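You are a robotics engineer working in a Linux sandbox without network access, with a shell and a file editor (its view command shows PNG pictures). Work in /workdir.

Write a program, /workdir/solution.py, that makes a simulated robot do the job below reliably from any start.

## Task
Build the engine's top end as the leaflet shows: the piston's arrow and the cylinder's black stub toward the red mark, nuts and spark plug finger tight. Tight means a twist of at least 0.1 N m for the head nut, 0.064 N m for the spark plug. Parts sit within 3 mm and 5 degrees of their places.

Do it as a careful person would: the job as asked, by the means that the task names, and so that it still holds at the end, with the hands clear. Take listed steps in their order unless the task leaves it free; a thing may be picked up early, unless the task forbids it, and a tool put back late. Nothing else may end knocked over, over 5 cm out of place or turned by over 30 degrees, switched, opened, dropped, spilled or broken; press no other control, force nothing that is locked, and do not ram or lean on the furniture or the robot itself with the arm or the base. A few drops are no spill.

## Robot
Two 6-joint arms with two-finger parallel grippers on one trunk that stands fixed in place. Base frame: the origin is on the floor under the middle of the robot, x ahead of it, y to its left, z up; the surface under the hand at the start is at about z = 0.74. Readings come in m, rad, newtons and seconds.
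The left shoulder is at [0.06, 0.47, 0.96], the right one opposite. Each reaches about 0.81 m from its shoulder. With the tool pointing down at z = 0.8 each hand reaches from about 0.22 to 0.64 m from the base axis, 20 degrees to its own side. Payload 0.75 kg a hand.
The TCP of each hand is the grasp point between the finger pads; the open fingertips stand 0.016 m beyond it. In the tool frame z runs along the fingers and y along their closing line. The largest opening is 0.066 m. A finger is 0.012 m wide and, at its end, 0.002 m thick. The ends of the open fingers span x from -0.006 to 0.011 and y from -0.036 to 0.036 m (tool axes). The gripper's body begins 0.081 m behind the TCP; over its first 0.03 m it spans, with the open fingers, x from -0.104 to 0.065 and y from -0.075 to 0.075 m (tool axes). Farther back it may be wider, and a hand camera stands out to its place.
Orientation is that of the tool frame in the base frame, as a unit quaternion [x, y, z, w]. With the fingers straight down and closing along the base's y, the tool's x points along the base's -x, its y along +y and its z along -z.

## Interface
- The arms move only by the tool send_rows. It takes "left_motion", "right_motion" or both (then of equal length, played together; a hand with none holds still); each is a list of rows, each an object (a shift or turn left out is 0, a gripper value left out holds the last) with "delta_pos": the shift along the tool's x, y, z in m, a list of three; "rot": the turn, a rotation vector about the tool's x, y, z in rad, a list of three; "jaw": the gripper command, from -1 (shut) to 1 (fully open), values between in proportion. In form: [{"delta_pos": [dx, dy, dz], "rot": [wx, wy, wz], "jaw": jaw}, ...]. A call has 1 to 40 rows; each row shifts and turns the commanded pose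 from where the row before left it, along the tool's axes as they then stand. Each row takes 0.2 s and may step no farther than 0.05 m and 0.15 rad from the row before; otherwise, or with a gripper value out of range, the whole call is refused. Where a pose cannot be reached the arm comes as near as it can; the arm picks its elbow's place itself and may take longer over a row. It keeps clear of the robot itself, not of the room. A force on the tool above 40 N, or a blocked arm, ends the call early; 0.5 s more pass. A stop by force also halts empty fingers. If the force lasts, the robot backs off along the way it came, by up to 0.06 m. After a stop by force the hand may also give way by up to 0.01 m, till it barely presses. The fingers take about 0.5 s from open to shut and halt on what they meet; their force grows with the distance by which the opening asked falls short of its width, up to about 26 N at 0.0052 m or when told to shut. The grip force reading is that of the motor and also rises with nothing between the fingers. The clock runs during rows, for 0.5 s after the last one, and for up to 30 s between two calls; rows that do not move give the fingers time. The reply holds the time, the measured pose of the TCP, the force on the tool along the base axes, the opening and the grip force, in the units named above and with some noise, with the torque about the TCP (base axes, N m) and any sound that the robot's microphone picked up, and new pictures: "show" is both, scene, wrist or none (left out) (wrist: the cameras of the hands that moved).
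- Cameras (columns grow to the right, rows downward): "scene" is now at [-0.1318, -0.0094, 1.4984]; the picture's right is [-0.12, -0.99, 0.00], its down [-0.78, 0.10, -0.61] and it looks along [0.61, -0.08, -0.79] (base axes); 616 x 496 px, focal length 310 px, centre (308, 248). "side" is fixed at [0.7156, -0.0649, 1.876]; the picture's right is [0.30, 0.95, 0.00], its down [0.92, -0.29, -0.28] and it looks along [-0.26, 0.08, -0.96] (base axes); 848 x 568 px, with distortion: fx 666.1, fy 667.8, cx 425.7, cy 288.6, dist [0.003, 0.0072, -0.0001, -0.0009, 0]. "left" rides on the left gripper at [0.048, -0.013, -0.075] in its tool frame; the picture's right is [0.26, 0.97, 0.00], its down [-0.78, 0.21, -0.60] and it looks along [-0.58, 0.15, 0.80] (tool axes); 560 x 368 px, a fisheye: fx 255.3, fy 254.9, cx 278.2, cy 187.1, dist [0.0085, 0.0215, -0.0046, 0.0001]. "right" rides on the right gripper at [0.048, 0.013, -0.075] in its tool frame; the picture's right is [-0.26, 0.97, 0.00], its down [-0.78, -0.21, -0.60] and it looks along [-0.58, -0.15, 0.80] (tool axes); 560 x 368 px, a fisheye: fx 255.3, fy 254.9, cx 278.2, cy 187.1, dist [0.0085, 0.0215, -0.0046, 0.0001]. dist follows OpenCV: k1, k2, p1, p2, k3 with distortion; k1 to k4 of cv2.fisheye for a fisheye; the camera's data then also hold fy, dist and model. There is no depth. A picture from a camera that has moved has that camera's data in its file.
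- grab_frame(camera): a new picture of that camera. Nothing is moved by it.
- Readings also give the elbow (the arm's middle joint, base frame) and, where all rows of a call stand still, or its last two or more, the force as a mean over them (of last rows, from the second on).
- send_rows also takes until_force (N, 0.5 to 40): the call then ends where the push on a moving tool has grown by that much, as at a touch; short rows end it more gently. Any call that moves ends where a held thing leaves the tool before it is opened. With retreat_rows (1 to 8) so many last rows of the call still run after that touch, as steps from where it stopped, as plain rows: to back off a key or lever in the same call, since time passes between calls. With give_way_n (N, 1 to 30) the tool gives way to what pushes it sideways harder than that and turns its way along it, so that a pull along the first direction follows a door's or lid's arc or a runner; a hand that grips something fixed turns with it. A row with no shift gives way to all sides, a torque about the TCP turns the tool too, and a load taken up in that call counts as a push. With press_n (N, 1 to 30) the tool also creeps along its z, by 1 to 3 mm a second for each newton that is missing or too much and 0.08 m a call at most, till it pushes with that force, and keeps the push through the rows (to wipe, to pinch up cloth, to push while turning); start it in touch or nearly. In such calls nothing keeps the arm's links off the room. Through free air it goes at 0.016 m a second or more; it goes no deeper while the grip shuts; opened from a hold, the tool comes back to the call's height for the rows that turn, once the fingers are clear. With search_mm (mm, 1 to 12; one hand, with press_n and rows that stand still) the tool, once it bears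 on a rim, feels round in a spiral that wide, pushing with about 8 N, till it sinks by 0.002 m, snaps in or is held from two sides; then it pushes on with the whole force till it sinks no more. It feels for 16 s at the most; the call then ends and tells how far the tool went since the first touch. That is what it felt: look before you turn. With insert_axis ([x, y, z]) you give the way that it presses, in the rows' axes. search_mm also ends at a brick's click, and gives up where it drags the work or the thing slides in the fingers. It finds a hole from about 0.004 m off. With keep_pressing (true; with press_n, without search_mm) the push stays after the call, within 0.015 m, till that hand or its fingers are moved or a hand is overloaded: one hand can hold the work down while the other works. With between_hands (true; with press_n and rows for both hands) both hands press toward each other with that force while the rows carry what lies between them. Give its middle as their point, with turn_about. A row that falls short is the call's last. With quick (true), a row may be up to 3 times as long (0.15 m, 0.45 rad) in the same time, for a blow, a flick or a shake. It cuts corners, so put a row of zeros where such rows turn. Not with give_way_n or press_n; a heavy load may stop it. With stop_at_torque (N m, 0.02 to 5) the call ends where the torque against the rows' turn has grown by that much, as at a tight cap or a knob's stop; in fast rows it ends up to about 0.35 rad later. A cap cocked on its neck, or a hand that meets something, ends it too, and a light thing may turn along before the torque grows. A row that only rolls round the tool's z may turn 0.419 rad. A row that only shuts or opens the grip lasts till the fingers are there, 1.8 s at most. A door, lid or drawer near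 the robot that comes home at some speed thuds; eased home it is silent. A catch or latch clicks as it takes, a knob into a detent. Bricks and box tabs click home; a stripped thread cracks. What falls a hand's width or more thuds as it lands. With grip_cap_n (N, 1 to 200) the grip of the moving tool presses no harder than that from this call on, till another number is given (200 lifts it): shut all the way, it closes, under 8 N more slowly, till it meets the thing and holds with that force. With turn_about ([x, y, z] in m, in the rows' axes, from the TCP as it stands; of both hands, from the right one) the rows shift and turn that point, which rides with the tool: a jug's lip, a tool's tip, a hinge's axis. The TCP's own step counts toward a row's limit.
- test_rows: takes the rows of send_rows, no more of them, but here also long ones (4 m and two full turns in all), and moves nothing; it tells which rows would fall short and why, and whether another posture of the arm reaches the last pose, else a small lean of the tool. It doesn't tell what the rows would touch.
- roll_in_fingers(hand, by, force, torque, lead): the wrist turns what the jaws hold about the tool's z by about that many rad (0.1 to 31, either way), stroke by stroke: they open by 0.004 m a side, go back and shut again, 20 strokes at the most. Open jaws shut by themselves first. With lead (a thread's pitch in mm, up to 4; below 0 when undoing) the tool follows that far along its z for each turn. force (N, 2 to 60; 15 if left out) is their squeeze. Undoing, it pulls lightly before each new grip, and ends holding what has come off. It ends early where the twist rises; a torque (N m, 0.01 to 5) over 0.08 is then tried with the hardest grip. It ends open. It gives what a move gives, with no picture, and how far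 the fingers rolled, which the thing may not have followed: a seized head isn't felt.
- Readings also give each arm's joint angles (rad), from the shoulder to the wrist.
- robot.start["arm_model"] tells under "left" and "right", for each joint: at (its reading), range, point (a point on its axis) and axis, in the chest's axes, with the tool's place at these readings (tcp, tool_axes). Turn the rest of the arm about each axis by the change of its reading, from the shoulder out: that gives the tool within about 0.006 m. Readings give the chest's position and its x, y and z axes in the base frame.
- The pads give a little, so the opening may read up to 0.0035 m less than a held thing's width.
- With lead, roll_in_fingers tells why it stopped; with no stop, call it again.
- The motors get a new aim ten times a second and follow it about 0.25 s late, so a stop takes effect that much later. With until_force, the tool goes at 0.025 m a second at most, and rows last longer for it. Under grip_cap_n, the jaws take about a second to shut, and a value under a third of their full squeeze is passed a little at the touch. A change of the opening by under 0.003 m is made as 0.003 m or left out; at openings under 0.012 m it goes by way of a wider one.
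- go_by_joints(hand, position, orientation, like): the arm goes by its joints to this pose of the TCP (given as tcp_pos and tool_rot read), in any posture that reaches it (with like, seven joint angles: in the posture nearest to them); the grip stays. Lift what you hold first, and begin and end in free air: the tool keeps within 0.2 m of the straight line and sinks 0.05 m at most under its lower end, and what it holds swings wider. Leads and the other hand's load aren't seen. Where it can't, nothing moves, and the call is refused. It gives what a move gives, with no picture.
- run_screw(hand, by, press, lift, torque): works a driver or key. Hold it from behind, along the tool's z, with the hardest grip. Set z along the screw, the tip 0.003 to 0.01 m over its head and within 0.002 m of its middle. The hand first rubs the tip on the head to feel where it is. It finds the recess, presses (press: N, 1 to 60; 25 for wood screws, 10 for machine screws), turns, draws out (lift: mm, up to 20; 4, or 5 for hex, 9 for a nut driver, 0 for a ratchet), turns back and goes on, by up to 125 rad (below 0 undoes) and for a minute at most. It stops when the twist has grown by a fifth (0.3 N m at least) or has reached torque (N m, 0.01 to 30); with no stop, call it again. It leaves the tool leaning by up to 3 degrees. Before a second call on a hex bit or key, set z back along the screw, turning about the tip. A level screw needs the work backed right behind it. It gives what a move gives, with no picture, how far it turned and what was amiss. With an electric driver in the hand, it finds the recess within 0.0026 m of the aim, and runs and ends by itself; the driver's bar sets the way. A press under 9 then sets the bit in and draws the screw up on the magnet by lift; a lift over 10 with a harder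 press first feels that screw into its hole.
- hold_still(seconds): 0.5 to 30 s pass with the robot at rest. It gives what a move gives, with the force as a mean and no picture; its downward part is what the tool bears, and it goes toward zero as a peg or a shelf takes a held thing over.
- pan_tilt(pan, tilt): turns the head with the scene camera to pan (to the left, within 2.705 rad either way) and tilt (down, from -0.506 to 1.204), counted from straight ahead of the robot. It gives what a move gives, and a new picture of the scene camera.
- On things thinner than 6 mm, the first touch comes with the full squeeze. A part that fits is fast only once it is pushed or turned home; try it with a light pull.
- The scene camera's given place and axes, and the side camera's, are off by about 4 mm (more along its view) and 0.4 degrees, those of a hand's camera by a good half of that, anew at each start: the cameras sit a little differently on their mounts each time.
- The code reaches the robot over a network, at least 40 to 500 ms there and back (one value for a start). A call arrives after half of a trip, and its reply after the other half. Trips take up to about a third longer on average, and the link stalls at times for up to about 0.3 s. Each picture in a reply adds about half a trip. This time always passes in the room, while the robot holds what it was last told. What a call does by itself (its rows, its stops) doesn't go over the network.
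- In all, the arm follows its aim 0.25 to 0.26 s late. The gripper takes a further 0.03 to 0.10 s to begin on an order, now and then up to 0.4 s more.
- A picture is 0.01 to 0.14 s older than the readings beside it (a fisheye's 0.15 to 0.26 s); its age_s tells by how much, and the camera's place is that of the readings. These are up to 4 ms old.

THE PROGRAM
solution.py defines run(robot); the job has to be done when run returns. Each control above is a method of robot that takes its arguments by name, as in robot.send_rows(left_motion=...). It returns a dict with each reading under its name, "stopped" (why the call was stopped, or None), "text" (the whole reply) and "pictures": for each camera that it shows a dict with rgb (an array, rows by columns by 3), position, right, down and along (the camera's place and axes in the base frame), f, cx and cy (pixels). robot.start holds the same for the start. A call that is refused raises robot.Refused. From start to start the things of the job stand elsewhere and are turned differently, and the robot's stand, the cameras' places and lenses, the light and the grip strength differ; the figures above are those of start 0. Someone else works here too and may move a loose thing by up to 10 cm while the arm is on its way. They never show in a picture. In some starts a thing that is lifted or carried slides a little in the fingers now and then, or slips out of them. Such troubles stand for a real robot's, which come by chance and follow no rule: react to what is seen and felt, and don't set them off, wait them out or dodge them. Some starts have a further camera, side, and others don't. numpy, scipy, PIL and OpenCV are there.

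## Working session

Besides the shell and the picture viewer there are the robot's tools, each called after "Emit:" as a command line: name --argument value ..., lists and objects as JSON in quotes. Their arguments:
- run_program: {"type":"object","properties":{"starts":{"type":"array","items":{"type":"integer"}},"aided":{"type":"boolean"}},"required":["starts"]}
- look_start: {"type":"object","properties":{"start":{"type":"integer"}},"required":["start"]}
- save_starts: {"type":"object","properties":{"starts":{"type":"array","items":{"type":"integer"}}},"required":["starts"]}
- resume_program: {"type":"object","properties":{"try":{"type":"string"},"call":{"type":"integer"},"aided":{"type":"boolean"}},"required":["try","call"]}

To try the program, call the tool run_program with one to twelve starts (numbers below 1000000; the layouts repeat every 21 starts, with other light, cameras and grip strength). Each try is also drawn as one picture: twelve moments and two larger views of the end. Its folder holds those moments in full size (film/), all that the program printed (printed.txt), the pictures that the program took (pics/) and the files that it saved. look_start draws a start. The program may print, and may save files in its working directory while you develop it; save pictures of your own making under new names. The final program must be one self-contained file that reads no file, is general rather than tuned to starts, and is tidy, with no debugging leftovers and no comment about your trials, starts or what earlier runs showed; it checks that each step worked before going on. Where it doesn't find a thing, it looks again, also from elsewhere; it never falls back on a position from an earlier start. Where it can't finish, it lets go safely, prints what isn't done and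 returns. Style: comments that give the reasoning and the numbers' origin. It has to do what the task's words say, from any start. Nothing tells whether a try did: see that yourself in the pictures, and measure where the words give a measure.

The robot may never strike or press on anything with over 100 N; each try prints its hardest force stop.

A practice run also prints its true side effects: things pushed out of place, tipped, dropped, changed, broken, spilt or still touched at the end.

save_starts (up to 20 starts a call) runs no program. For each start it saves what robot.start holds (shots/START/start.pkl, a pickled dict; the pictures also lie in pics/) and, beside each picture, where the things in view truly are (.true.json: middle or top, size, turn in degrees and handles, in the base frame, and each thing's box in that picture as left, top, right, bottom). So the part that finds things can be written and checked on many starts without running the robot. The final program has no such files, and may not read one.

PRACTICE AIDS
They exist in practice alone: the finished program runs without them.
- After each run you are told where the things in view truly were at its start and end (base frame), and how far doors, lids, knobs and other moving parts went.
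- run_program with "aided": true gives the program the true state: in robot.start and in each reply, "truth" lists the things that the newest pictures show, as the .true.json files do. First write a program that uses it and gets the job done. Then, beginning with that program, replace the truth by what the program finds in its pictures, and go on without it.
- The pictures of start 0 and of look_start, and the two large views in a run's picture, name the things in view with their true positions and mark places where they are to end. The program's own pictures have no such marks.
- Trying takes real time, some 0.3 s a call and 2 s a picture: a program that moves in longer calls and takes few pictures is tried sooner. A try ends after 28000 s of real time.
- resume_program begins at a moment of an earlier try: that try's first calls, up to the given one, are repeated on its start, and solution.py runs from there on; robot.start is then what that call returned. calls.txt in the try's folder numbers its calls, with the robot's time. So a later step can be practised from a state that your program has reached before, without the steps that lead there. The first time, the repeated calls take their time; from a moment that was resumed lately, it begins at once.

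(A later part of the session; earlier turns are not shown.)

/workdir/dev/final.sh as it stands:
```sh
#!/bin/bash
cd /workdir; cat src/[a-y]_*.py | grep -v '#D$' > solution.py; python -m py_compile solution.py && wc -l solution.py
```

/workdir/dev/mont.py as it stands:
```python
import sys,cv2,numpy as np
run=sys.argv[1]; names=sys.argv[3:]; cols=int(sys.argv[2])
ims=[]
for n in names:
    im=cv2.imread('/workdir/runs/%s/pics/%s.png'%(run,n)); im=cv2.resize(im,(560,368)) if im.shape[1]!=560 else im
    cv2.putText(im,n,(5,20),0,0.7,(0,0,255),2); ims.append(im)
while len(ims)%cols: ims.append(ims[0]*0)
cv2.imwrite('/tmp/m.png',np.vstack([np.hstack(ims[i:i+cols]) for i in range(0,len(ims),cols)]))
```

```bash
cd /workdir && awk '/===== the head$/,/===== head nut 1/' runs/036_start1021/notes.txt | cut -c1-220 | head -150
```

```text
 340  882 ===== the head
 343  894   fit 343_right engine 0.81 n122 s1.1  [-0.6 0.1 -0.1 -0.1 0.1 0.0]
 343  894   fit 343_right board 0.00 n0 s0.0 BAD [0.0 0.0 0.0 0.0 0.0 0.0]
 343  894   fit 343_right board 0.91 n146 s0.6  [0.1 -0.2 0.3 -0.0 -0.0 0.0]
 343  894   fit 343_right nut 0.52 n41 s1.2  [-0.5 -0.1 -0.3 0.0 0.1 0.3]
 343  894   fit 343_right nut 0.52 n50 s1.1  [0.4 0.3 -0.0 0.9 -1.1 1.2]
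 343  894   inspect 343_right head 0.71 +0.44 [0.73  0.874]
 345  899   fit 345_right engine 0.72 n65 s1.0  [0.4 0.5 -0.1 0.0 -0.1 -0.0]
 345  899   fit 345_right board 0.91 n77 s0.3  [-0.1 0.0 0.1 -0.0 0.1 -0.0]
 345  899   fit 345_right board 0.92 n111 s1.0  [-1.0 0.1 0.3 0.1 0.1 0.2]
 345  899   fit 345_right nut 0.73 n65 s0.9  [-0.4 -0.0 -0.2 0.1 0.1 0.2]
 345  899   inspect 345_right head 0.74 +0.44 [0.295 0.673]
 345  899   fit 345_right head 0.74 n374 s1.2  [-0.0 0.0 -0.1 -0.1 -0.4 0.0]
 345  899 plan head direct 0.9963 0.4785 [1.5, 0.4] -> 0.9963 right False TRUE [ 109. -145.   11.] yaw 102.0/102 tilt 0/0 est-true [-8.9 -0.7  0. ]
 349  908   fit 349_right head 0.83 n437 s0.9  [0.7 -0.2 0.0 -0.1 -0.2 0.1]
 351  915   settle right 2 calls True [-0.0 -0.1 -0.3 0.1 -0.2 0.3]
 352  916   fit 352_right head 0.87 n509 s0.9  [0.3 0.0 0.1 0.1 -0.1 -0.0]
 354  923   settle right 2 calls True [0.3 0.2 0.5 -0.0 -0.3 0.0]
 356  925 grip head right at[-1.  0.  8.] az0 p-30 width 0.0576 off [0.1 -0.3 -0.5 0.2 0.1 0.1] [0.3 -0.2 -0.0 0.2 0.1 0.0] TRUE [ 109. -145.   11.] yaw 102.0/102 tilt 0/0 est-true [-9.  -0.6  0. ]
 359  930   fit 359_right head 0.81 n575 s0.4  [-0.1 0.1 -0.1 0.3 -0.0 -0.0]
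 359  930   hold [0.811 0.811]  [-0.1 0.1 -0.1 0.3 -0.0 -0.0]
 359  930 bring head 0.4546
 363  948   fit 363_right engine 0.83 n51 s0.5  [-0.3 -0.4 -0.1 -0.1 0.0 -0.1]
 363  948   fit 363_left engine 0.65 n198 s0.7  [-0.2 -0.2 0.1 -0.1 0.0 0.1]
 363  948   fit 363_left hand right 0.66 n117 s1.0  [-0.2 -0.2 0.0 -0.1 0.1 -0.1]
 363  948   fit 363_right head 0.78 n575 s0.5  [-0.1 0.1 -0.1 0.4 -0.2 0.1]
 363  948   fit 363_left head 0.64 n274 s2.0  [0.2 0.2 -0.1 -0.4 0.2 0.0]
 363  948   hold [0.71 0.71 0.71]  [-0.1 0.1 -0.2 0.1 -0.0 0.1]
 369  973   settle right 4 calls False [-1.5 -0.2 -1.3 -0.1 0.5 -0.0]
 370  974   fit 370_right engine 0.84 n54 s0.4  [0.1 0.1 -0.1 -0.0 -0.0 -0.0]
 370  974   fit 370_left engine 0.62 n190 s1.0  [-0.2 0.1 -0.2 -0.1 -0.0 0.1]
 370  974   fit 370_left hand right 0.59 n113 s1.1  [0.2 -0.1 0.2 -0.1 0.0 0.0]
 370  974   fit 370_right head 0.81 n575 s0.5  [-0.1 0.1 -0.2 0.4 -0.2 0.0]
 370  974   fit 370_left head 0.57 n277 s2.1  [-0.2 -0.0 -0.1 -0.5 0.2 -0.0]
 370  974   hold [0.687 0.687 0.689]  [-0.1 0.1 -0.2 0.0 -0.1 0.0]
 370  974 align [-0.0 -1.5 -1.5 -0.5 -0.1 -0.1] TRUE [ -2.   6. 186.] yaw -90.0/-90 tilt 0/1 est-true [-7.9 -1.5  0.4]
 374  992   settle right 4 calls False [-0.9 -0.2 -0.0 0.1 0.4 0.4]
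 375  992   fit 375_right engine 0.85 n54 s0.4  [-0.1 -0.0 0.0 -0.0 0.0 -0.1]
 375  992   fit 375_left engine 0.63 n192 s0.5  [0.0 -0.0 -0.0 -0.0 -0.0 0.1]
 375  992   fit 375_left hand right 0.59 n113 s0.9  [-0.1 -0.1 0.1 -0.1 0.1 -0.0]
 375  992   fit 375_right head 0.73 n576 s0.5  [-0.1 0.1 -0.1 0.5 -0.1 0.0]
 375  992   fit 375_left head 0.62 n276 s1.7  [0.1 -0.1 -0.1 -0.5 0.1 0.0]
 375  992   hold [0.677 0.676 0.677]  [-0.1 0.1 -0.1 0.2 -0.0 0.0]
 375  992 align [0.3 -0.7 -0.3 -0.2 0.2 0.4] TRUE [ -2.   7. 187.] yaw -90.0/-90 tilt 0/0 est-true [-8.1 -1.8  0.6]
 377  998   fit 377_right engine 0.87 n55 s0.5  [0.1 -0.1 -0.1 -0.0 -0.0 -0.0]
 377  998   fit 377_left engine 0.61 n155 s0.9  [-0.0 0.1 -0.1 -0.1 0.0 0.1]
 377  998   fit 377_left hand right 0.63 n119 s0.9  [0.1 -0.1 -0.0 -0.1 0.1 0.1]
 377  998   fit 377_right head 0.76 n575 s0.6  [-0.1 0.1 -0.1 0.5 -0.2 0.1]
 377  998   fit 377_left head 0.58 n303 s4.7  [0.2 0.2 -0.5 -1.2 0.1 -0.1]
 377  998   hold [0.689 0.688 0.315]  [-0.1 0.1 -0.3 -0.2 -0.1 0.0]
 377  998 enter head (0, 0) short -0.1807 [0.3 0.5 -8.2 -0.7 0.2 0.1] TRUE [ -2.   8. 176.] yaw -90.0/-90 tilt 0/1 est-true [-7.9 -1.9 -0.3]
 378 1002 advance F 0 0 0 [-0.2 0.6 1.2 -0.2 0.3 -0.1]
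 379 1003   fit 379_right engine 0.76 n85 s0.8  [-0.0 -0.4 -0.1 -0.1 0.0 -0.0]
 379 1003   fit 379_left engine 0.58 n143 s1.1  [-0.1 0.2 0.1 -0.1 0.1 0.1]
 379 1003   fit 379_left hand right 0.56 n114 s2.1  [-0.3 0.1 -0.3 0.1 0.1 -0.1]
 379 1003   fit 379_right head 0.68 n544 s0.8  [-0.0 0.1 -0.0 0.5 -0.6 0.1]
 379 1003   fit 379_left head 0.55 n273 s0.9  [-0.1 0.0 -0.1 -0.1 0.2 -0.0]
 379 1003   hold [0.616 0.62  0.534]  [-0.1 0.1 -0.1 0.5 -0.5 0.1]
 379 1003 sunk [-0.3 0.8 0.5 0.5 -0.0 0.0] TRUE [ -2.   8. 160.] yaw -90.0/-90 tilt 0/1 est-true [-7.8 -1.3  0.2]
 383 1012   fit 383_right engine 0.79 n191 s1.0  [0.2 0.2 0.0 0.1 0.0 -0.0]
 383 1012   fit 383_left engine 0.58 n154 s0.8  [-0.0 0.1 0.0 -0.0 0.1 0.1]
 383 1012   fit 383_left hand right 0.65 n103 s1.0  [-0.1 -0.1 -0.1 -0.1 0.1 0.1]
 383 1012   fit 383_right head 0.69 n394 s1.2  [0.3 -0.3 0.8 -4.3 0.2 0.0]
 383 1012   fit 383_left head 0.49 n364 s2.7  [-0.1 -0.1 0.0 -1.0 -0.2 0.0]
 383 1012 placed [0.2 -0.4 0.8 -5.2 0.0 0.0] TRUE [ -2.   9. 160.] yaw -90.0/-90 tilt 0/5 est-true [-7.9 -1.8  0.5]
 383 1012 TROUBLE Trouble('the head is 1.0 mm and 5 degrees off its seat') []
 383 1012 plan head direct 1.293 0.4832 [1.0, 0.8] -> 1.293 right False TRUE [ -2.   9. 160.] yaw -90.0/-90 tilt 0/5 est-true [-7.9 -1.8  0.5]
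 388 1025   fit 388_right head 0.67 n418 s2.7  [0.1 0.1 -1.3 -0.2 -0.0 -0.1]
 389 1028   settle right 1 calls True [0.5 1.0 -1.3 0.1 0.3 0.2]
 390 1028   fit 390_right head 0.62 n475 s1.7  [-0.3 0.0 -0.4 -0.0 -0.0 -0.0]
 393 1037   settle right 3 calls True [0.5 -0.4 -0.7 -0.1 0.1 0.0]
 395 1040 grip head right at[-1.  0.  8.] az0 p-30 width 0.0583 off [-0.6 0.6 0.4 0.1 -0.1 0.1] [0.2 -0.1 1.2 0.4 -0.1 0.0] TRUE [ -3.   8. 160.] yaw -90.0/-90 tilt 0/5 est-true [-6.9 -2.7  0.3]
 398 1046   fit 398_right head 0.81 n598 s5.3  [-1.0 0.9 0.7 5.2 -0.2 -0.0]
 398 1046   hold [0.811 0.813]  [-1.0 0.8 0.7 5.1 -0.2 -0.0]
 398 1046 bring head 3.416
 401 1054   fit 401_right engine 0.89 n61 s0.6  [-0.4 0.3 0.3 0.1 0.1 -0.0]
 401 1054   fit 401_left engine 0.72 n165 s1.2  [0.1 -0.1 0.3 0.1 0.1 0.1]
 401 1054   fit 401_left hand right 0.65 n93 s0.7  [-0.1 0.0 -0.3 -0.1 0.0 0.0]
 401 1054   fit 401_right head 0.83 n599 s5.3  [-1.0 0.9 0.7 5.2 -0.2 -0.0]
 401 1054   fit 401_left head 0.75 n243 s2.4  [0.2 0.3 -0.6 0.3 0.1 -0.2]
 401 1054   hold [0.794 0.792 0.795]  [-1.0 0.9 0.6 5.3 -0.1 -0.1]
 406 1077   settle right 4 calls False [0.5 0.4 -0.2 -0.0 0.1 -0.0]
 407 1078   fit 407_right engine 0.87 n64 s0.3  [0.2 0.1 -0.1 -0.0 -0.0 -0.0]
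 407 1078   fit 407_left engine 0.72 n153 s1.0  [-0.1 -0.1 -0.0 0.1 0.1 0.1]
 407 1078   fit 407_left hand right 0.69 n96 s1.2  [0.0 -0.1 -0.4 -0.1 0.0 -0.0]
 407 1078   fit 407_right head 0.82 n596 s5.2  [-1.0 0.9 0.7 5.1 -0.2 -0.0]
 407 1078   fit 407_left head 0.72 n243 s1.9  [-0.0 0.2 -0.3 0.4 0.1 -0.2]
 407 1078   hold [0.769 0.771 0.764]  [-1.0 0.9 0.6 5.2 -0.1 -0.1]
 407 1078 align [-0.3 0.3 -0.3 -0.2 -0.0 -0.0] TRUE [ -3.   7. 187.] yaw -90.0/-90 tilt 0/0 est-true [-7.2 -2.2  0.6]
 409 1083   fit 409_right engine 0.92 n66 s0.4  [0.0 0.1 -0.1 -0.0 0.0 -0.0]
 409 1083   fit 409_left engine 0.55 n123 s1.5  [-0.1 -0.1 -0.3 0.1 -0.1 0.1]
 409 1083   fit 409_left hand right 0.71 n101 s1.4  [0.2 -0.0 -0.4 -0.0 0.0 -0.0]
 409 1083   fit 409_right head 0.81 n596 s5.2  [-1.0 0.8 0.7 5.0 -0.2 -0.0]
 409 1083   fit 409_left head 0.67 n284 s1.9  [-0.1 0.1 -0.4 0.3 0.1 -0.1]
 409 1083   hold [0.737 0.735 0.425]  [-1.0 0.9 0.6 5.1 -0.2 -0.1]
 409 1083 enter head (0, 0) short -0.358 [0.8 -0.7 -8.4 -0.2 -0.0 0.2] TRUE [ -1.   6. 175.] yaw -90.0/-90 tilt 0/0 est-true [-7.2 -1.4  0.6]
 410 1088 advance F 0 0 0 [0.7 -0.3 1.9 -0.2 0.1 0.0]
 411 1089 advance F 0 0 0 [0.6 -0.3 1.8 -0.2 0.2 0.0]
 412 1090 advance F 0 0 0 [0.5 -0.2 1.8 -0.2 0.2 0.0]
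 413 1091 advance F 3 0 0 [0.4 -0.1 1.7 -0.2 0.3 0.0]
 414 1092   fit 414_right engine 0.79 n94 s1.1  [-0.0 -0.2 0.3 -0.1 0.0 -0.1]
 414 1092   fit 414_left engine 0.74 n100 s1.2  [0.0 0.1 0.2 -0.1 0.0 0.1]
 414 1092   fit 414_left hand right 0.72 n100 s1.6  [0.1 0.3 -0.3 0.0 -0.0 -0.0]
 414 1092   fit 414_right head 0.79 n565 s5.2  [-0.9 0.9 0.7 5.1 -0.6 0.1]
 414 1092   fit 414_left head 0.62 n311 s1.9  [0.1 -0.1 -0.5 0.2 0.0 -0.1]
 414 1092   hold [0.697 0.701 0.706]  [-0.9 0.8 0.5 5.1 -0.6 0.0]
 414 1092 sunk [0.6 0.0 0.4 -0.2 -0.1 0.1] TRUE [ -2.   7. 160.] yaw -90.0/-90 tilt 0/0 est-true [-7.4 -2.1  0.1]
 418 1102   fit 418_right engine 0.82 n182 s1.1  [0.3 0.1 0.1 -0.0 -0.1 -0.1]
 418 1102   fit 418_left engine 0.72 n105 s0.5  [-0.0 -0.0 -0.0 -0.0 0.0 0.1]
 418 1102   fit 418_left hand right 0.70 n95 s1.6  [0.2 0.3 -0.3 0.0 -0.0 0.0]
 418 1102   fit 418_right head 0.68 n405 s1.1  [0.8 -0.3 1.4 -1.6 0.1 0.9]
 418 1102   fit 418_left head 0.60 n298 s5.0  [-0.1 0.2 -1.0 1.4 0.1 -0.3]
 418 1102 placed [0.7 -0.1 0.6 -0.4 0.2 0.7] TRUE [ -1.   7. 160.] yaw -90.0/-90 tilt 0/0 est-true [-7.5 -1.3  0.3]
 418 1102 SNAP s7
 418 1102 ===== head nut 1
```

```bash
cd /workdir && dev/final.sh && awk 'length>110' solution.py; grep -n "note(\|DEV\|truth\|#D" solution.py; python -m pyflakes solution.py 2>/dev/null | head; cp solution.py /tmp/final_v3.py; diff /tmp/final_v2.py solution.py
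```

```text
2748 solution.py
303c303
<         self.covers = []
---
>         self.lit, self.covers = self.clear > 0, []
1385,1386c1385,1389
<     """Redness and blueness against green, which don't change with the light's strength, and the
<     pixels that may be wood."""
---
>     """Redness and blueness against green, which don't change with the light's strength, counted
>     from those of the wood, which takes out the camera's cast; and the pixels that may be wood.
> 
>     Fingers or walls make a fifth of any picture grey at least, and wood is 0.5 warmer than grey.
>     """
1389c1392,1394
<     return red, blue, (red > 0.1) & (blue < -0.18) & (view.clear > 0)
---
>     warmth = red - blue - np.percentile((red - blue)[view.lit], 20)
>     wood = view.lit & (warmth >= min(0.25, warmth[view.lit].max()))
>     return red - np.median(red[wood]), blue - np.median(blue[wood]), wood
1400,1401c1405,1406
<     Colours count from that of the wood, which takes out the camera's cast.  On the engine's dark
<     plate, metal is what is bright.  Pixels that show known things, or lie out of bounds, are `taken`.
---
>     On the engine's dark plate, metal is what is bright.  Pixels that show known things, or lie out
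>     of bounds, are `taken`.
1411,1413c1416
<         red, blue, wood = hues(view)
<         if wood.any():
<             red, blue = red - np.median(red[wood]), blue - np.median(blue[wood])
---
>         red, blue, _ = hues(view)
1579c1582,1583
<             red, green, blue = np.moveaxis(view.soft, 2, 0)
---
>             # The red mark is redder than the wood by 0.5, and bluer by 0.3.
>             red, blue, _ = hues(view)
1581c1585
<                      for pixels in blobs((red > 1.9 * green) & (green < 1.45 * blue) & (red > 60), 6)]
---
>                      for pixels in blobs((red > 0.3) & (blue > 0.05) & (view.soft[..., 0] > 45), 6)]
1612c1616
<         takes on its hue, but is only half as red.  Its rim is wooden too, and seems to lie up to
---
>         takes on its hue, but is less red by 0.14.  Its rim is wooden too, and seems to lie up to
1616c1620
<         top = cv2.blur(red, (3, 3)) > 0.75 * np.percentile(red[wood], 75)
---
>         top = cv2.blur(red, (3, 3)) > np.percentile(red[wood], 75) - 0.07
1864c1868
< SPIN_DOUBT = doubt(0, np.array([1, 1, 12]))        # the head may turn about the round boss it is held by
---
> SPIN_DOUBT = doubt(0, np.array([1, 1, 12]))     # of a part on a thread, or held by a round boss
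2345c2349
<         part.set(seat, SEATED_DOUBT, self.engine)
---
>         part.set(seat, SEATED_DOUBT + SPIN_DOUBT * (part.kind in (NUT, PLUG)), self.engine)
2606a2611
>                 # It may be gone, or they may have slid off it; the next try begins with a look.
2608d2612
<                 part.set(shifted(part.T, -part.local[2, 3] * Z), LYING_DOUBT)
2610c2614,2615
<                 raise Trouble("the %s isn't on its thread" % kind.name)
---
>                 part.set(part.T, LYING_DOUBT)
>                 raise Trouble("the fingers miss the %s's flats" % kind.name)
2649,2650c2654,2657
<         # Fingers that slid off in the pull have left the part where it should be.
<         started = pose(np.r_[at, top_mm - 2] * MM, rz(heading((inv(self.engine.T) @ part.T)[:3, 0])))
---
>         # Fingers that slid off, in the pull or in a stroke, have left the part on its thread.
>         last = inv(self.engine.T) @ part.T
>         reached = np.clip(last[2, 3] / MM, seat_mm, top_mm - 2)
>         started = pose(np.r_[at, reached] * MM, rz(heading(last[:3, 0])))
2705c2712
<                                                   HEAD_SEAT + BOSS - PLUG_THREAD, 23))]
---
>                                                   HEAD_SEAT + BOSS - PLUG_THREAD, 21))]
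```

Emit:
run_program --starts '[1024,1025,1026,1027,1028,1029,1030,1031,1032,1033]'

```text
start 1024: the program ran to its end; ended at 2974 s after 981 calls; force stops 0; side effects: none; picture: runs/037_start1024/film.png
truly, at the start (base frame, m): piston middle [0.6, -0.043, 0.757], turned 131.0 degrees; wrist pin middle [0.434, 0.106, 0.766], turned -98.0 degrees; green base gasket middle [0.448, 0.226, 0.763], turned -98.0 degrees; finned cylinder middle [0.344, 0.11, 0.772], turned -152.0 degrees; copper head gasket middle [0.389, -0.335, 0.763], turned -90.0 degrees; cylinder head middle [0.354, -0.575, 0.751], turned -14.0 degrees; head nut middle [0.461, -0.315, 0.758], turned 123.0 degrees; head nut middle [0.538, -0.391, 0.758], turned -128.0 degrees; head nut middle [0.485, -0.537, 0.748], turned -28.0 degrees; head nut middle [0.477, -0.257, 0.747], turned 9.0 degrees; spark plug middle [0.331, -0.219, 0.748], turned -10.0 degrees; piston parts board middle [0.494, 0.158, 0.752], turned -98.0 degrees; head parts board middle [0.444, -0.395, 0.753], turned -90.0 degrees
truly, at the end (base frame, m): piston middle [0.463, -0.145, 0.866], turned -90.0 degrees; wrist pin middle [0.464, -0.145, 0.865], turned -89.0 degrees; green base gasket middle [0.463, -0.145, 0.833], turned -90.0 degrees; finned cylinder middle [0.463, -0.151, 0.86], turned -91.0 degrees; copper head gasket middle [0.464, -0.145, 0.888], turned 90.0 degrees; cylinder head middle [0.464, -0.145, 0.9], turned -90.0 degrees; head nut middle [0.483, -0.171, 0.912], turned 161.0 degrees; head nut middle [0.442, -0.171, 0.912], turned 5.0 degrees; head nut middle [0.442, -0.119, 0.912], turned -32.0 degrees; head nut middle [0.483, -0.119, 0.912], turned 91.0 degrees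; spark plug middle [0.464, -0.145, 0.93], turned -160.0 degrees; head parts board middle [0.444, -0.395, 0.753], turned -90.0 degrees; folded blue t-shirt middle [0.48, 0.704, 0.769], turned -89.0 degrees; folded blue t-shirt middle [0.488, 0.695, 0.749], turned -91.0 degrees; piston parts board middle [0.494, 0.158, 0.752], turned -98.0 degrees
done: finding the parts
done: the base gasket
trouble: the piston has slipped out
done: the piston
done: the wrist pin
done: the cylinder
done: the head gasket
done: the head
done: head nut 1
trouble: the nut has slipped out
done: head nut 2
done: head nut 3
done: head nut 4
done: the spark plug

start 1025: the program ran to its end; ended at 4288 s after 1283 calls; force stops 0; side effects: none; picture: runs/037_start1025/film.png
truly, at the start (base frame, m): piston middle [0.427, -0.085, 0.757], turned 19.0 degrees; wrist pin middle [0.491, 0.146, 0.766], turned -85.0 degrees; green base gasket middle [0.479, 0.265, 0.763], turned -85.0 degrees; finned cylinder middle [0.692, 0.206, 0.767], turned 90.0 degrees; copper head gasket middle [0.579, -0.229, 0.763], turned -92.0 degrees; cylinder head middle [0.76, -0.252, 0.758], turned -117.0 degrees; head nut middle [0.466, -0.227, 0.748], turned -114.0 degrees; head nut middle [0.516, -0.12, 0.756], turned -93.0 degrees; head nut middle [0.403, -0.35, 0.748], turned 13.0 degrees; head nut middle [0.385, -0.142, 0.748], turned -104.0 degrees; spark plug middle [0.689, -0.26, 0.758], turned 55.0 degrees; piston parts board middle [0.538, 0.21, 0.752], turned -85.0 degrees
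truly, at the end (base frame, m): piston middle [0.564, -0.044, 0.866], turned -90.0 degrees; wrist pin middle [0.565, -0.044, 0.865], turned -90.0 degrees; green base gasket middle [0.563, -0.045, 0.833], turned -90.0 degrees; finned cylinder middle [0.564, -0.049, 0.86], turned -90.0 degrees; copper head gasket middle [0.562, -0.046, 0.888], turned -90.0 degrees; cylinder head middle [0.562, -0.046, 0.9], turned -90.0 degrees; head nut middle [0.584, -0.019, 0.912], turned -165.0 degrees; head nut middle [0.543, -0.071, 0.912], turned -75.0 degrees; head nut middle [0.584, -0.071, 0.912], turned 140.0 degrees; head nut middle [0.543, -0.019, 0.912], turned -161.0 degrees; spark plug middle [0.562, -0.046, 0.93], turned -113.0 degrees; piston parts board middle [0.538, 0.21, 0.752], turned -85.0 degrees; head parts board middle [0.632, -0.291, 0.753], turned -92.0 degrees
done: finding the parts
done: the base gasket
done: the piston
done: the wrist pin
done: the cylinder
done: the head gasket
done: the head
done: head nut 1
done: head nut 2
done: head nut 3
done: head nut 4
done: the spark plug

start 1026: the program ran to its end; ended at 1106 s after 426 calls; force stops 0; side effects: none; picture: runs/037_start1026/film.png
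truly, at the start (base frame, m): piston middle [0.324, 0.043, 0.757], turned -50.0 degrees; wrist pin middle [0.364, 0.185, 0.766], turned -102.0 degrees; green base gasket middle [0.385, 0.303, 0.763], turned -102.0 degrees; finned cylinder middle [0.497, 0.25, 0.777], turned -155.0 degrees; copper head gasket middle [0.488, -0.269, 0.763], turned -92.0 degrees; cylinder head middle [0.585, -0.085, 0.751], turned -82.0 degrees; head nut middle [0.591, -0.299, 0.758], turned 57.0 degrees; head nut middle [0.488, -0.176, 0.748], turned -124.0 degrees; head nut middle [0.334, -0.511, 0.748], turned -27.0 degrees; head nut middle [0.638, -0.358, 0.758], turned 60.0 degrees; spark plug middle [0.588, -0.234, 0.758], turned 172.0 degrees; piston parts board middle [0.427, 0.233, 0.752], turned -102.0 degrees; head parts board middle [0.54, -0.331, 0.753], turned -92.0 degrees
truly, at the end (base frame, m): piston middle [0.463, -0.046, 0.866], turned -90.0 degrees; wrist pin middle [0.445, 0.415, 0.745], turned -113.0 degrees; green base gasket middle [0.462, -0.045, 0.833], turned 90.0 degrees; finned cylinder middle [0.496, 0.25, 0.777], turned -155.0 degrees; copper head gasket middle [0.488, -0.269, 0.763], turned -92.0 degrees; cylinder head middle [0.585, -0.085, 0.751], turned -82.0 degrees; head nut middle [0.591, -0.299, 0.758], turned 57.0 degrees; head nut middle [0.488, -0.176, 0.748], turned -124.0 degrees; head nut middle [0.334, -0.511, 0.748], turned -27.0 degrees; head nut middle [0.638, -0.358, 0.758], turned 60.0 degrees; spark plug middle [0.588, -0.234, 0.758], turned 172.0 degrees; piston parts board middle [0.427, 0.233, 0.752], turned -102.0 degrees; head parts board middle [0.54, -0.331, 0.753], turned -92.0 degrees
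done: finding the parts
done: the base gasket
done: the piston
trouble: the pin doesn't go in
trouble: the pin doesn't go in
trouble: the pin doesn't go in
trouble: no grip on the pin
trouble: no grip on the pin
trouble: no grip on the pin
not done: the wrist pin, the cylinder, the head gasket, the head, head nut 1, head nut 2, head nut 3, head nut 4, the spark plug

start 1027: the program ran to its end; ended at 2869 s after 990 calls; force stops 2, the hardest at 40 N; side effects: none; picture: runs/037_start1027/film.png
truly, at the start (base frame, m): piston middle [0.448, 0.084, 0.757], turned -95.0 degrees; wrist pin middle [0.468, 0.165, 0.766], turned -79.0 degrees; green base gasket middle [0.443, 0.283, 0.763], turned -79.0 degrees; finned cylinder middle [0.303, 0.193, 0.767], turned 94.0 degrees; copper head gasket middle [0.532, -0.242, 0.763], turned -104.0 degrees; cylinder head middle [0.671, -0.214, 0.76], turned -5.0 degrees; head nut middle [0.633, -0.371, 0.758], turned 135.0 degrees; head nut middle [0.665, -0.327, 0.758], turned 149.0 degrees; head nut middle [0.408, -0.262, 0.748], turned -31.0 degrees; head nut middle [0.609, -0.3, 0.758], turned -114.0 degrees; spark plug middle [0.288, -0.288, 0.748], turned -162.0 degrees; piston parts board middle [0.508, 0.234, 0.752], turned -79.0 degrees; head parts board middle [0.571, -0.314, 0.753], turned -104.0 degrees
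truly, at the end (base frame, m): piston middle [0.463, -0.045, 0.866], turned -91.0 degrees; wrist pin middle [0.465, -0.045, 0.865], turned -89.0 degrees; green base gasket middle [0.463, -0.045, 0.833], turned -90.0 degrees; finned cylinder middle [0.464, -0.05, 0.86], turned -90.0 degrees; copper head gasket middle [0.463, -0.045, 0.888], turned -91.0 degrees; cylinder head middle [0.463, -0.045, 0.9], turned 89.0 degrees; head nut middle [0.442, -0.071, 0.912], turned 175.0 degrees; head nut middle [0.483, -0.019, 0.912], turned 179.0 degrees; head nut middle [0.483, -0.071, 0.912], turned 111.0 degrees; head nut middle [0.442, -0.019, 0.912], turned 1.0 degrees; spark plug middle [0.463, -0.045, 0.93], turned -60.0 degrees; head parts board middle [0.571, -0.314, 0.753], turned -104.0 degrees; piston parts board middle [0.508, 0.234, 0.752], turned -79.0 degrees
done: finding the parts
done: the base gasket
done: the piston
done: the wrist pin
trouble: the cylinder isn't where it was
done: the cylinder
done: the head gasket
done: the head
done: head nut 1
done: head nut 2
done: head nut 3
done: head nut 4
done: the spark plug

start 1028: the program ran to its end; ended at 2767 s after 968 calls; force stops 0; side effects: none; picture: runs/037_start1028/film.png
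truly, at the start (base frame, m): piston middle [0.622, -0.167, 0.757], turned 131.0 degrees; wrist pin middle [0.505, 0.143, 0.766], turned -90.0 degrees; green base gasket middle [0.502, 0.263, 0.763], turned -90.0 degrees; finned cylinder middle [0.663, 0.305, 0.776], turned -104.0 degrees; copper head gasket middle [0.474, -0.263, 0.763], turned -90.0 degrees; cylinder head middle [0.351, -0.465, 0.751], turned 158.0 degrees; head nut middle [0.392, -0.262, 0.748], turned 140.0 degrees; head nut middle [0.473, -0.137, 0.756], turned -47.0 degrees; head nut middle [0.467, -0.348, 0.758], turned 20.0 degrees; head nut middle [0.528, -0.03, 0.756], turned 169.0 degrees; spark plug middle [0.524, -0.452, 0.748], turned 104.0 degrees; head parts board middle [0.529, -0.323, 0.753], turned -90.0 degrees; piston parts board middle [0.557, 0.203, 0.752], turned -90.0 degrees
truly, at the end (base frame, m): piston middle [0.513, -0.095, 0.866], turned -90.0 degrees; wrist pin middle [0.515, -0.095, 0.865], turned 88.0 degrees; green base gasket middle [0.514, -0.095, 0.833], turned -90.0 degrees; finned cylinder middle [0.514, -0.1, 0.86], turned -90.0 degrees; copper head gasket middle [0.512, -0.095, 0.888], turned -91.0 degrees; cylinder head middle [0.514, -0.096, 0.9], turned 90.0 degrees; head nut middle [0.533, -0.121, 0.912], turned -64.0 degrees; head nut middle [0.492, -0.121, 0.912], turned 49.0 degrees; head nut middle [0.492, -0.069, 0.912], turned 1.0 degrees; head nut middle [0.533, -0.069, 0.912], turned -131.0 degrees; spark plug middle [0.514, -0.096, 0.93], turned -80.0 degrees; head parts board middle [0.529, -0.323, 0.753], turned -90.0 degrees; piston parts board middle [0.557, 0.203, 0.752], turned -90.0 degrees; folded blue t-shirt middle [0.53,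 0.754, 0.769], turned -89.0 degrees
done: finding the parts
done: the base gasket
done: the piston
done: the wrist pin
done: the cylinder
done: the head gasket
done: the head
done: head nut 1
done: head nut 2
done: head nut 3
done: head nut 4
done: the spark plug

start 1029: the program ran to its end; ended at 3305 s after 1064 calls; force stops 0; side effects: none; picture: runs/037_start1029/film.png
truly, at the start (base frame, m): piston middle [0.623, 0.086, 0.757], turned 2.0 degrees; wrist pin middle [0.37, 0.187, 0.766], turned -89.0 degrees; green base gasket middle [0.365, 0.307, 0.763], turned -89.0 degrees; finned cylinder middle [0.565, 0.273, 0.772], turned -53.0 degrees; copper head gasket middle [0.481, -0.289, 0.763], turned -67.0 degrees; cylinder head middle [0.56, -0.207, 0.761], turned -33.0 degrees; head nut middle [0.322, -0.069, 0.748], turned 29.0 degrees; head nut middle [0.682, -0.305, 0.748], turned -70.0 degrees; head nut middle [0.417, 0.0, 0.756], turned 157.0 degrees; head nut middle [0.474, -0.446, 0.748], turned -158.0 degrees; spark plug middle [0.291, -0.333, 0.748], turned -49.0 degrees; piston parts board middle [0.421, 0.248, 0.752], turned -89.0 degrees
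truly, at the end (base frame, m): piston middle [0.464, -0.044, 0.866], turned -90.0 degrees; wrist pin middle [0.465, -0.045, 0.865], turned 90.0 degrees; green base gasket middle [0.464, -0.044, 0.833], turned 90.0 degrees; finned cylinder middle [0.464, -0.05, 0.86], turned -90.0 degrees; copper head gasket middle [0.462, -0.046, 0.888], turned 90.0 degrees; cylinder head middle [0.463, -0.045, 0.9], turned 90.0 degrees; head nut middle [0.483, -0.071, 0.912], turned -2.0 degrees; head nut middle [0.483, -0.019, 0.912], turned -48.0 degrees; head nut middle [0.442, -0.019, 0.912], turned -115.0 degrees; head nut middle [0.442, -0.071, 0.912], turned 160.0 degrees; spark plug middle [0.463, -0.045, 0.93], turned -138.0 degrees; piston parts board middle [0.421, 0.248, 0.752], turned -89.0 degrees; head parts board middle [0.555, -0.322, 0.753], turned -67.0 degrees
done: finding the parts
done: the base gasket
done: the piston
trouble: the pin has slipped out
done: the wrist pin
done: the cylinder
done: the head gasket
done: the head
done: head nut 1
done: head nut 2
trouble: the line is out of reach
done: head nut 3
done: head nut 4
done: the spark plug

start 1030: the program ran to its end; ended at 2478 s after 859 calls; force stops 3, the hardest at 40 N; side effects: none; picture: runs/037_start1030/film.png
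truly, at the start (base frame, m): piston middle [0.375, -0.056, 0.761], turned -133.0 degrees; wrist pin middle [0.362, 0.216, 0.766], turned -113.0 degrees; green base gasket middle [0.406, 0.327, 0.763], turned -113.0 degrees; finned cylinder middle [0.55, 0.245, 0.777], turned -28.0 degrees; copper head gasket middle [0.382, -0.246, 0.763], turned -91.0 degrees; cylinder head middle [0.654, -0.357, 0.751], turned 68.0 degrees; head nut middle [0.305, -0.447, 0.748], turned -94.0 degrees; head nut middle [0.283, -0.272, 0.748], turned 51.0 degrees; head nut middle [0.315, -0.116, 0.748], turned 32.0 degrees; head nut middle [0.337, -0.493, 0.748], turned 68.0 degrees; spark plug middle [0.436, -0.148, 0.752], turned 119.0 degrees; head parts board middle [0.436, -0.306, 0.753], turned -91.0 degrees; piston parts board middle [0.434, 0.251, 0.752], turned -113.0 degrees
truly, at the end (base frame, m): piston middle [0.464, -0.045, 0.866], turned -90.0 degrees; wrist pin middle [0.465, -0.045, 0.865], turned 90.0 degrees; green base gasket middle [0.462, -0.045, 0.833], turned -90.0 degrees; finned cylinder middle [0.464, -0.05, 0.86], turned -90.0 degrees; copper head gasket middle [0.464, -0.045, 0.888], turned 90.0 degrees; cylinder head middle [0.463, -0.045, 0.9], turned 90.0 degrees; head nut middle [0.483, -0.019, 0.912], turned -152.0 degrees; head nut middle [0.442, -0.019, 0.912], turned 1.0 degrees; head nut middle [0.483, -0.071, 0.912], turned 3.0 degrees; head nut middle [0.442, -0.071, 0.912], turned 56.0 degrees; spark plug middle [0.463, -0.045, 0.93], turned 120.0 degrees; head parts board middle [0.436, -0.306, 0.753], turned -91.0 degrees; piston parts board middle [0.433, 0.251, 0.752], turned -113.0 degrees
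done: finding the parts
done: the base gasket
done: the piston
done: the wrist pin
done: the cylinder
done: the head gasket
done: the head
done: head nut 1
done: head nut 2
done: head nut 3
done: head nut 4
done: the spark plug

start 1031: the program ran to its end; ended at 3873 s after 1241 calls; force stops 1, the hardest at 40 N; side effects: none; picture: runs/037_start1031/film.png
truly, at the start (base frame, m): piston middle [0.428, 0.025, 0.757], turned -112.0 degrees; wrist pin middle [0.469, 0.16, 0.766], turned -102.0 degrees; green base gasket middle [0.49, 0.278, 0.763], turned -102.0 degrees; finned cylinder middle [0.468, 0.108, 0.777], turned -12.0 degrees; copper head gasket middle [0.569, -0.244, 0.763], turned -87.0 degrees; cylinder head middle [0.7, -0.278, 0.761], turned 141.0 degrees; head nut middle [0.402, -0.046, 0.748], turned 133.0 degrees; head nut middle [0.393, -0.11, 0.748], turned 85.0 degrees; head nut middle [0.486, -0.312, 0.748], turned 67.0 degrees; head nut middle [0.637, -0.364, 0.758], turned 143.0 degrees; spark plug middle [0.465, -0.077, 0.748], turned -44.0 degrees; piston parts board middle [0.532, 0.208, 0.752], turned -102.0 degrees
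truly, at the end (base frame, m): piston middle [0.563, -0.045, 0.866], turned -90.0 degrees; wrist pin middle [0.564, -0.045, 0.865], turned 91.0 degrees; green base gasket middle [0.564, -0.045, 0.833], turned -91.0 degrees; finned cylinder middle [0.563, -0.05, 0.86], turned -91.0 degrees; copper head gasket middle [0.564, -0.045, 0.888], turned -90.0 degrees; cylinder head middle [0.563, -0.045, 0.9], turned 89.0 degrees; head nut middle [0.543, -0.071, 0.912], turned 80.0 degrees; head nut middle [0.542, -0.019, 0.912], turned 145.0 degrees; head nut middle [0.583, -0.071, 0.912], turned 26.0 degrees; head nut middle [0.583, -0.019, 0.912], turned 143.0 degrees; spark plug middle [0.563, -0.045, 0.93], turned 147.0 degrees; piston parts board middle [0.531, 0.207, 0.752], turned -101.0 degrees; head parts board middle [0.627, -0.301, 0.753], turned -87.0 degrees
done: finding the parts
done: the base gasket
done: the piston
done: the wrist pin
done: the cylinder
done: the head gasket
done: the head
trouble: the nut has slipped out
done: head nut 1
done: head nut 2
done: head nut 3
done: head nut 4
done: the spark plug

start 1032: the program ran to its end; ended at 2797 s after 909 calls; force stops 0; side effects: none; picture: runs/037_start1032/film.png
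truly, at the start (base frame, m): piston middle [0.422, -0.132, 0.757], turned 60.0 degrees; wrist pin middle [0.424, 0.131, 0.766], turned -105.0 degrees; green base gasket middle [0.453, 0.247, 0.763], turned -105.0 degrees; finned cylinder middle [0.543, 0.143, 0.777], turned 56.0 degrees; copper head gasket middle [0.423, -0.291, 0.763], turned -89.0 degrees; cylinder head middle [0.52, -0.255, 0.761], turned 143.0 degrees; head nut middle [0.328, -0.315, 0.748], turned -118.0 degrees; head nut middle [0.659, -0.224, 0.748], turned 166.0 degrees; head nut middle [0.366, -0.023, 0.748], turned 20.0 degrees; head nut middle [0.534, -0.375, 0.758], turned 19.0 degrees; spark plug middle [0.483, -0.36, 0.758], turned -163.0 degrees; head parts board middle [0.479, -0.351, 0.753], turned -89.0 degrees; piston parts board middle [0.49, 0.175, 0.752], turned -105.0 degrees
truly, at the end (base frame, m): piston middle [0.513, -0.095, 0.866], turned -90.0 degrees; wrist pin middle [0.515, -0.095, 0.865], turned -91.0 degrees; green base gasket middle [0.512, -0.095, 0.833], turned -90.0 degrees; finned cylinder middle [0.514, -0.1, 0.86], turned -90.0 degrees; copper head gasket middle [0.512, -0.095, 0.888], turned 90.0 degrees; cylinder head middle [0.513, -0.095, 0.9], turned -91.0 degrees; head nut middle [0.492, -0.069, 0.912], turned -15.0 degrees; head nut middle [0.533, -0.069, 0.912], turned -163.0 degrees; head nut middle [0.492, -0.121, 0.912], turned 46.0 degrees; head nut middle [0.533, -0.121, 0.912], turned 172.0 degrees; spark plug middle [0.513, -0.095, 0.93], turned -150.0 degrees; head parts board middle [0.479, -0.351, 0.753], turned -89.0 degrees; piston parts board middle [0.49, 0.175, 0.752], turned -105.0 degrees; folded blue t-shirt middle [0.53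, 0.754, 0.769], turned -89.0 degrees
done: finding the parts
done: the base gasket
done: the piston
done: the wrist pin
done: the cylinder
done: the head gasket
done: the head
done: head nut 1
done: head nut 2
done: head nut 3
done: head nut 4
done: the spark plug

start 1033: the program ran to its end; ended at 2692 s after 936 calls; force stops 0; side effects: none; picture: runs/037_start1033/film.png
truly, at the start (base frame, m): piston middle [0.367, -0.125, 0.757], turned -145.0 degrees; wrist pin middle [0.521, 0.132, 0.766], turned -68.0 degrees; green base gasket middle [0.474, 0.242, 0.763], turned -68.0 degrees; finned cylinder middle [0.346, 0.181, 0.767], turned 63.0 degrees; copper head gasket middle [0.447, -0.326, 0.763], turned -88.0 degrees; cylinder head middle [0.562, -0.27, 0.761], turned -32.0 degrees; head nut middle [0.607, -0.443, 0.758], turned 76.0 degrees; head nut middle [0.583, -0.395, 0.758], turned 111.0 degrees; head nut middle [0.354, -0.284, 0.748], turned 51.0 degrees; head nut middle [0.726, -0.269, 0.748], turned 116.0 degrees; spark plug middle [0.326, -0.216, 0.748], turned -133.0 degrees; head parts board middle [0.504, -0.383, 0.753], turned -88.0 degrees; piston parts board middle [0.547, 0.207, 0.752], turned -68.0 degrees
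truly, at the end (base frame, m): piston middle [0.514, -0.095, 0.866], turned -90.0 degrees; wrist pin middle [0.515, -0.095, 0.865], turned -91.0 degrees; green base gasket middle [0.514, -0.094, 0.833], turned -90.0 degrees; finned cylinder middle [0.514, -0.099, 0.86], turned -90.0 degrees; copper head gasket middle [0.513, -0.095, 0.888], turned 90.0 degrees; cylinder head middle [0.513, -0.095, 0.9], turned 90.0 degrees; head nut middle [0.492, -0.121, 0.912], turned 104.0 degrees; head nut middle [0.492, -0.069, 0.912], turned 108.0 degrees; head nut middle [0.533, -0.121, 0.912], turned 169.0 degrees; head nut middle [0.533, -0.069, 0.912], turned 167.0 degrees; spark plug middle [0.513, -0.095, 0.93], turned -153.0 degrees; head parts board middle [0.504, -0.384, 0.753], turned -88.0 degrees; piston parts board middle [0.547, 0.207, 0.752], turned -68.0 degrees; folded blue t-shirt middle [0.53, 0.754, 0.769], turned -89.0 degrees
done: finding the parts
done: the base gasket
trouble: the piston has slipped out
done: the piston
done: the wrist pin
done: the cylinder
done: the head gasket
done: the head
done: head nut 1
done: head nut 2
done: head nut 3
done: head nut 4
done: the spark plug
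```

```bash
cd /workdir && d=runs/037_start1026; ls $d/pics/*.png | xargs -n1 basename | sort -n | sed 's/.png//' | tr '\n' ' '
```

```text
000_left 000_right 000_scene 000_side 003_scene 006_left 008_left 011_left 015_left 019_right 022_right 025_right 028_right 032_right 035_right 038_right 040_right 044_left 047_left 049_left 053_right 057_left 060_left 065_left 069_left 077_left 080_left 085_right 090_right 098_right 103_left 103_right 110_left 110_right 112_left 112_right 118_left 118_right 122_left 122_right 126_left 128_left 135_right 140_right 149_right 153_left 153_right 162_left 162_right 167_left 167_right 173_left 173_right 175_left 175_right 177_left 177_right 179_left 179_right 184_left 184_right 187_left 189_left 194_left 197_left 203_left 208_left 208_right 209_left 209_right 213_left 213_right 219_left 219_right 227_left 227_right 232_left 232_right 235_left 235_right 241_left 241_right 247_left 247_right 252_left 252_right 257_left 257_right 263_left 263_right 269_left 269_right 274_left 274_right 277_left 277_right 282_left 282_right 286_left 286_right 289_left 289_right 294_left 294_right 300_left 300_right 304_left 304_right 306_left 306_right 308_left 308_right 310_left 310_right 314_left 318_left 318_right 319_left 319_right 321_left 321_right 323_left 323_right 330_left 330_right 335_left 335_right 337_left 337_right 341_left 341_right 347_left 347_right 353_left 353_right 360_left 360_right 366_left 366_right 371_left 371_right 375_left 375_right 379_left 379_right 387_left 387_right 391_left 394_left 394_right 395_left 395_right 400_left 400_right 406_left 406_right 409_left 409_right 414_left 414_right 420_left 420_right 424_left 424_right 430_left 430_right 437_left 437_right 442_left 442_right 444_left 444_right 449_left 449_right 455_left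 465_left 467_left 469_left 472_left 474_left 476_left 478_left 480_left 
```

View /workdir/runs/037_start1026/film.png

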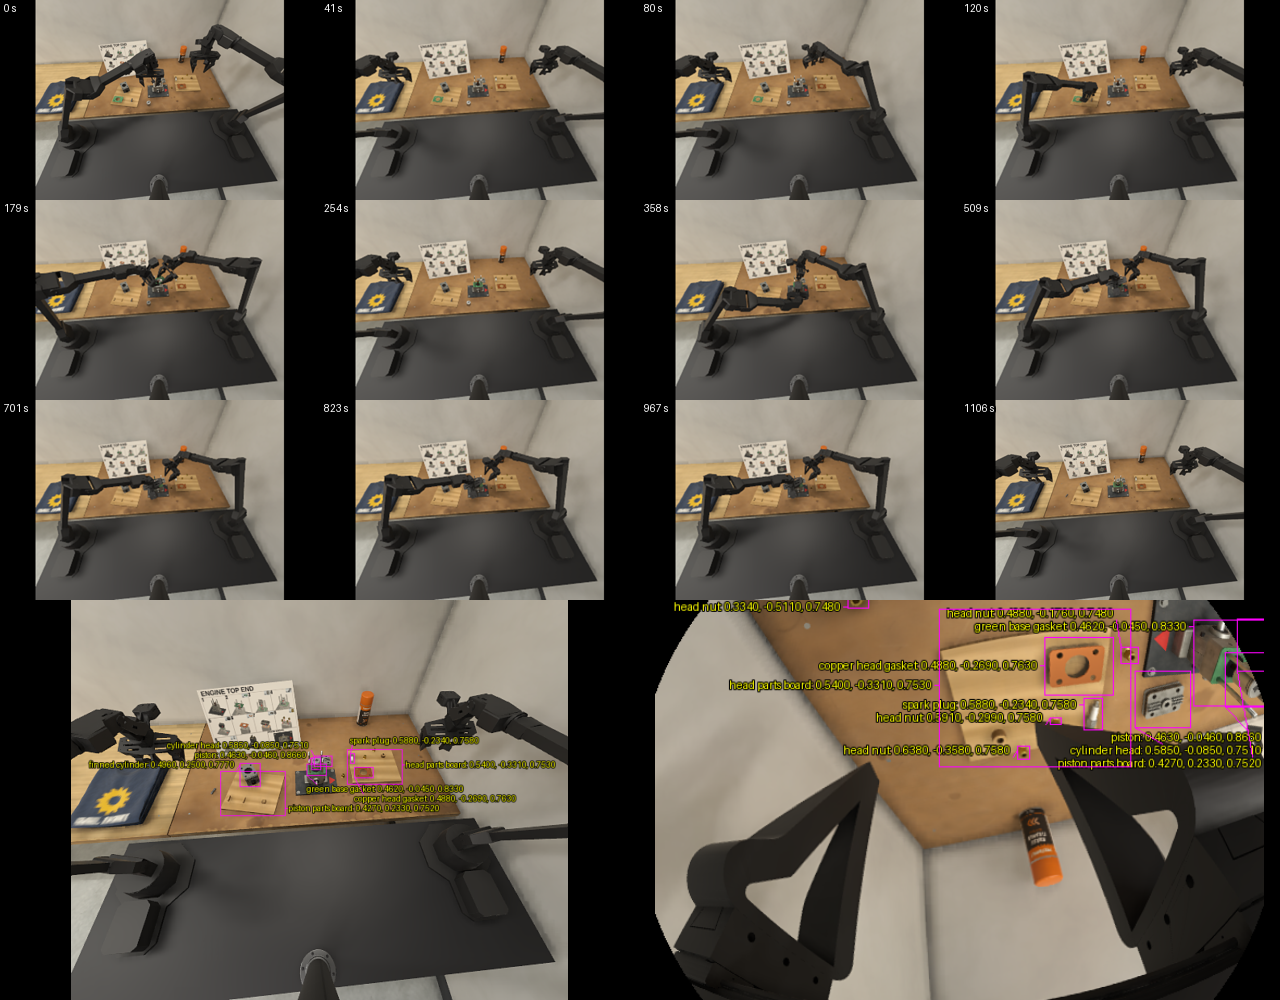

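```bash
cd /workdir && python dev/mont.py 037_start1026 3 184_left 184_right 203_left 209_left 209_right 219_left 219_right 227_left 227_right 235_left 235_right 252_right
```

```text
(no output)
```

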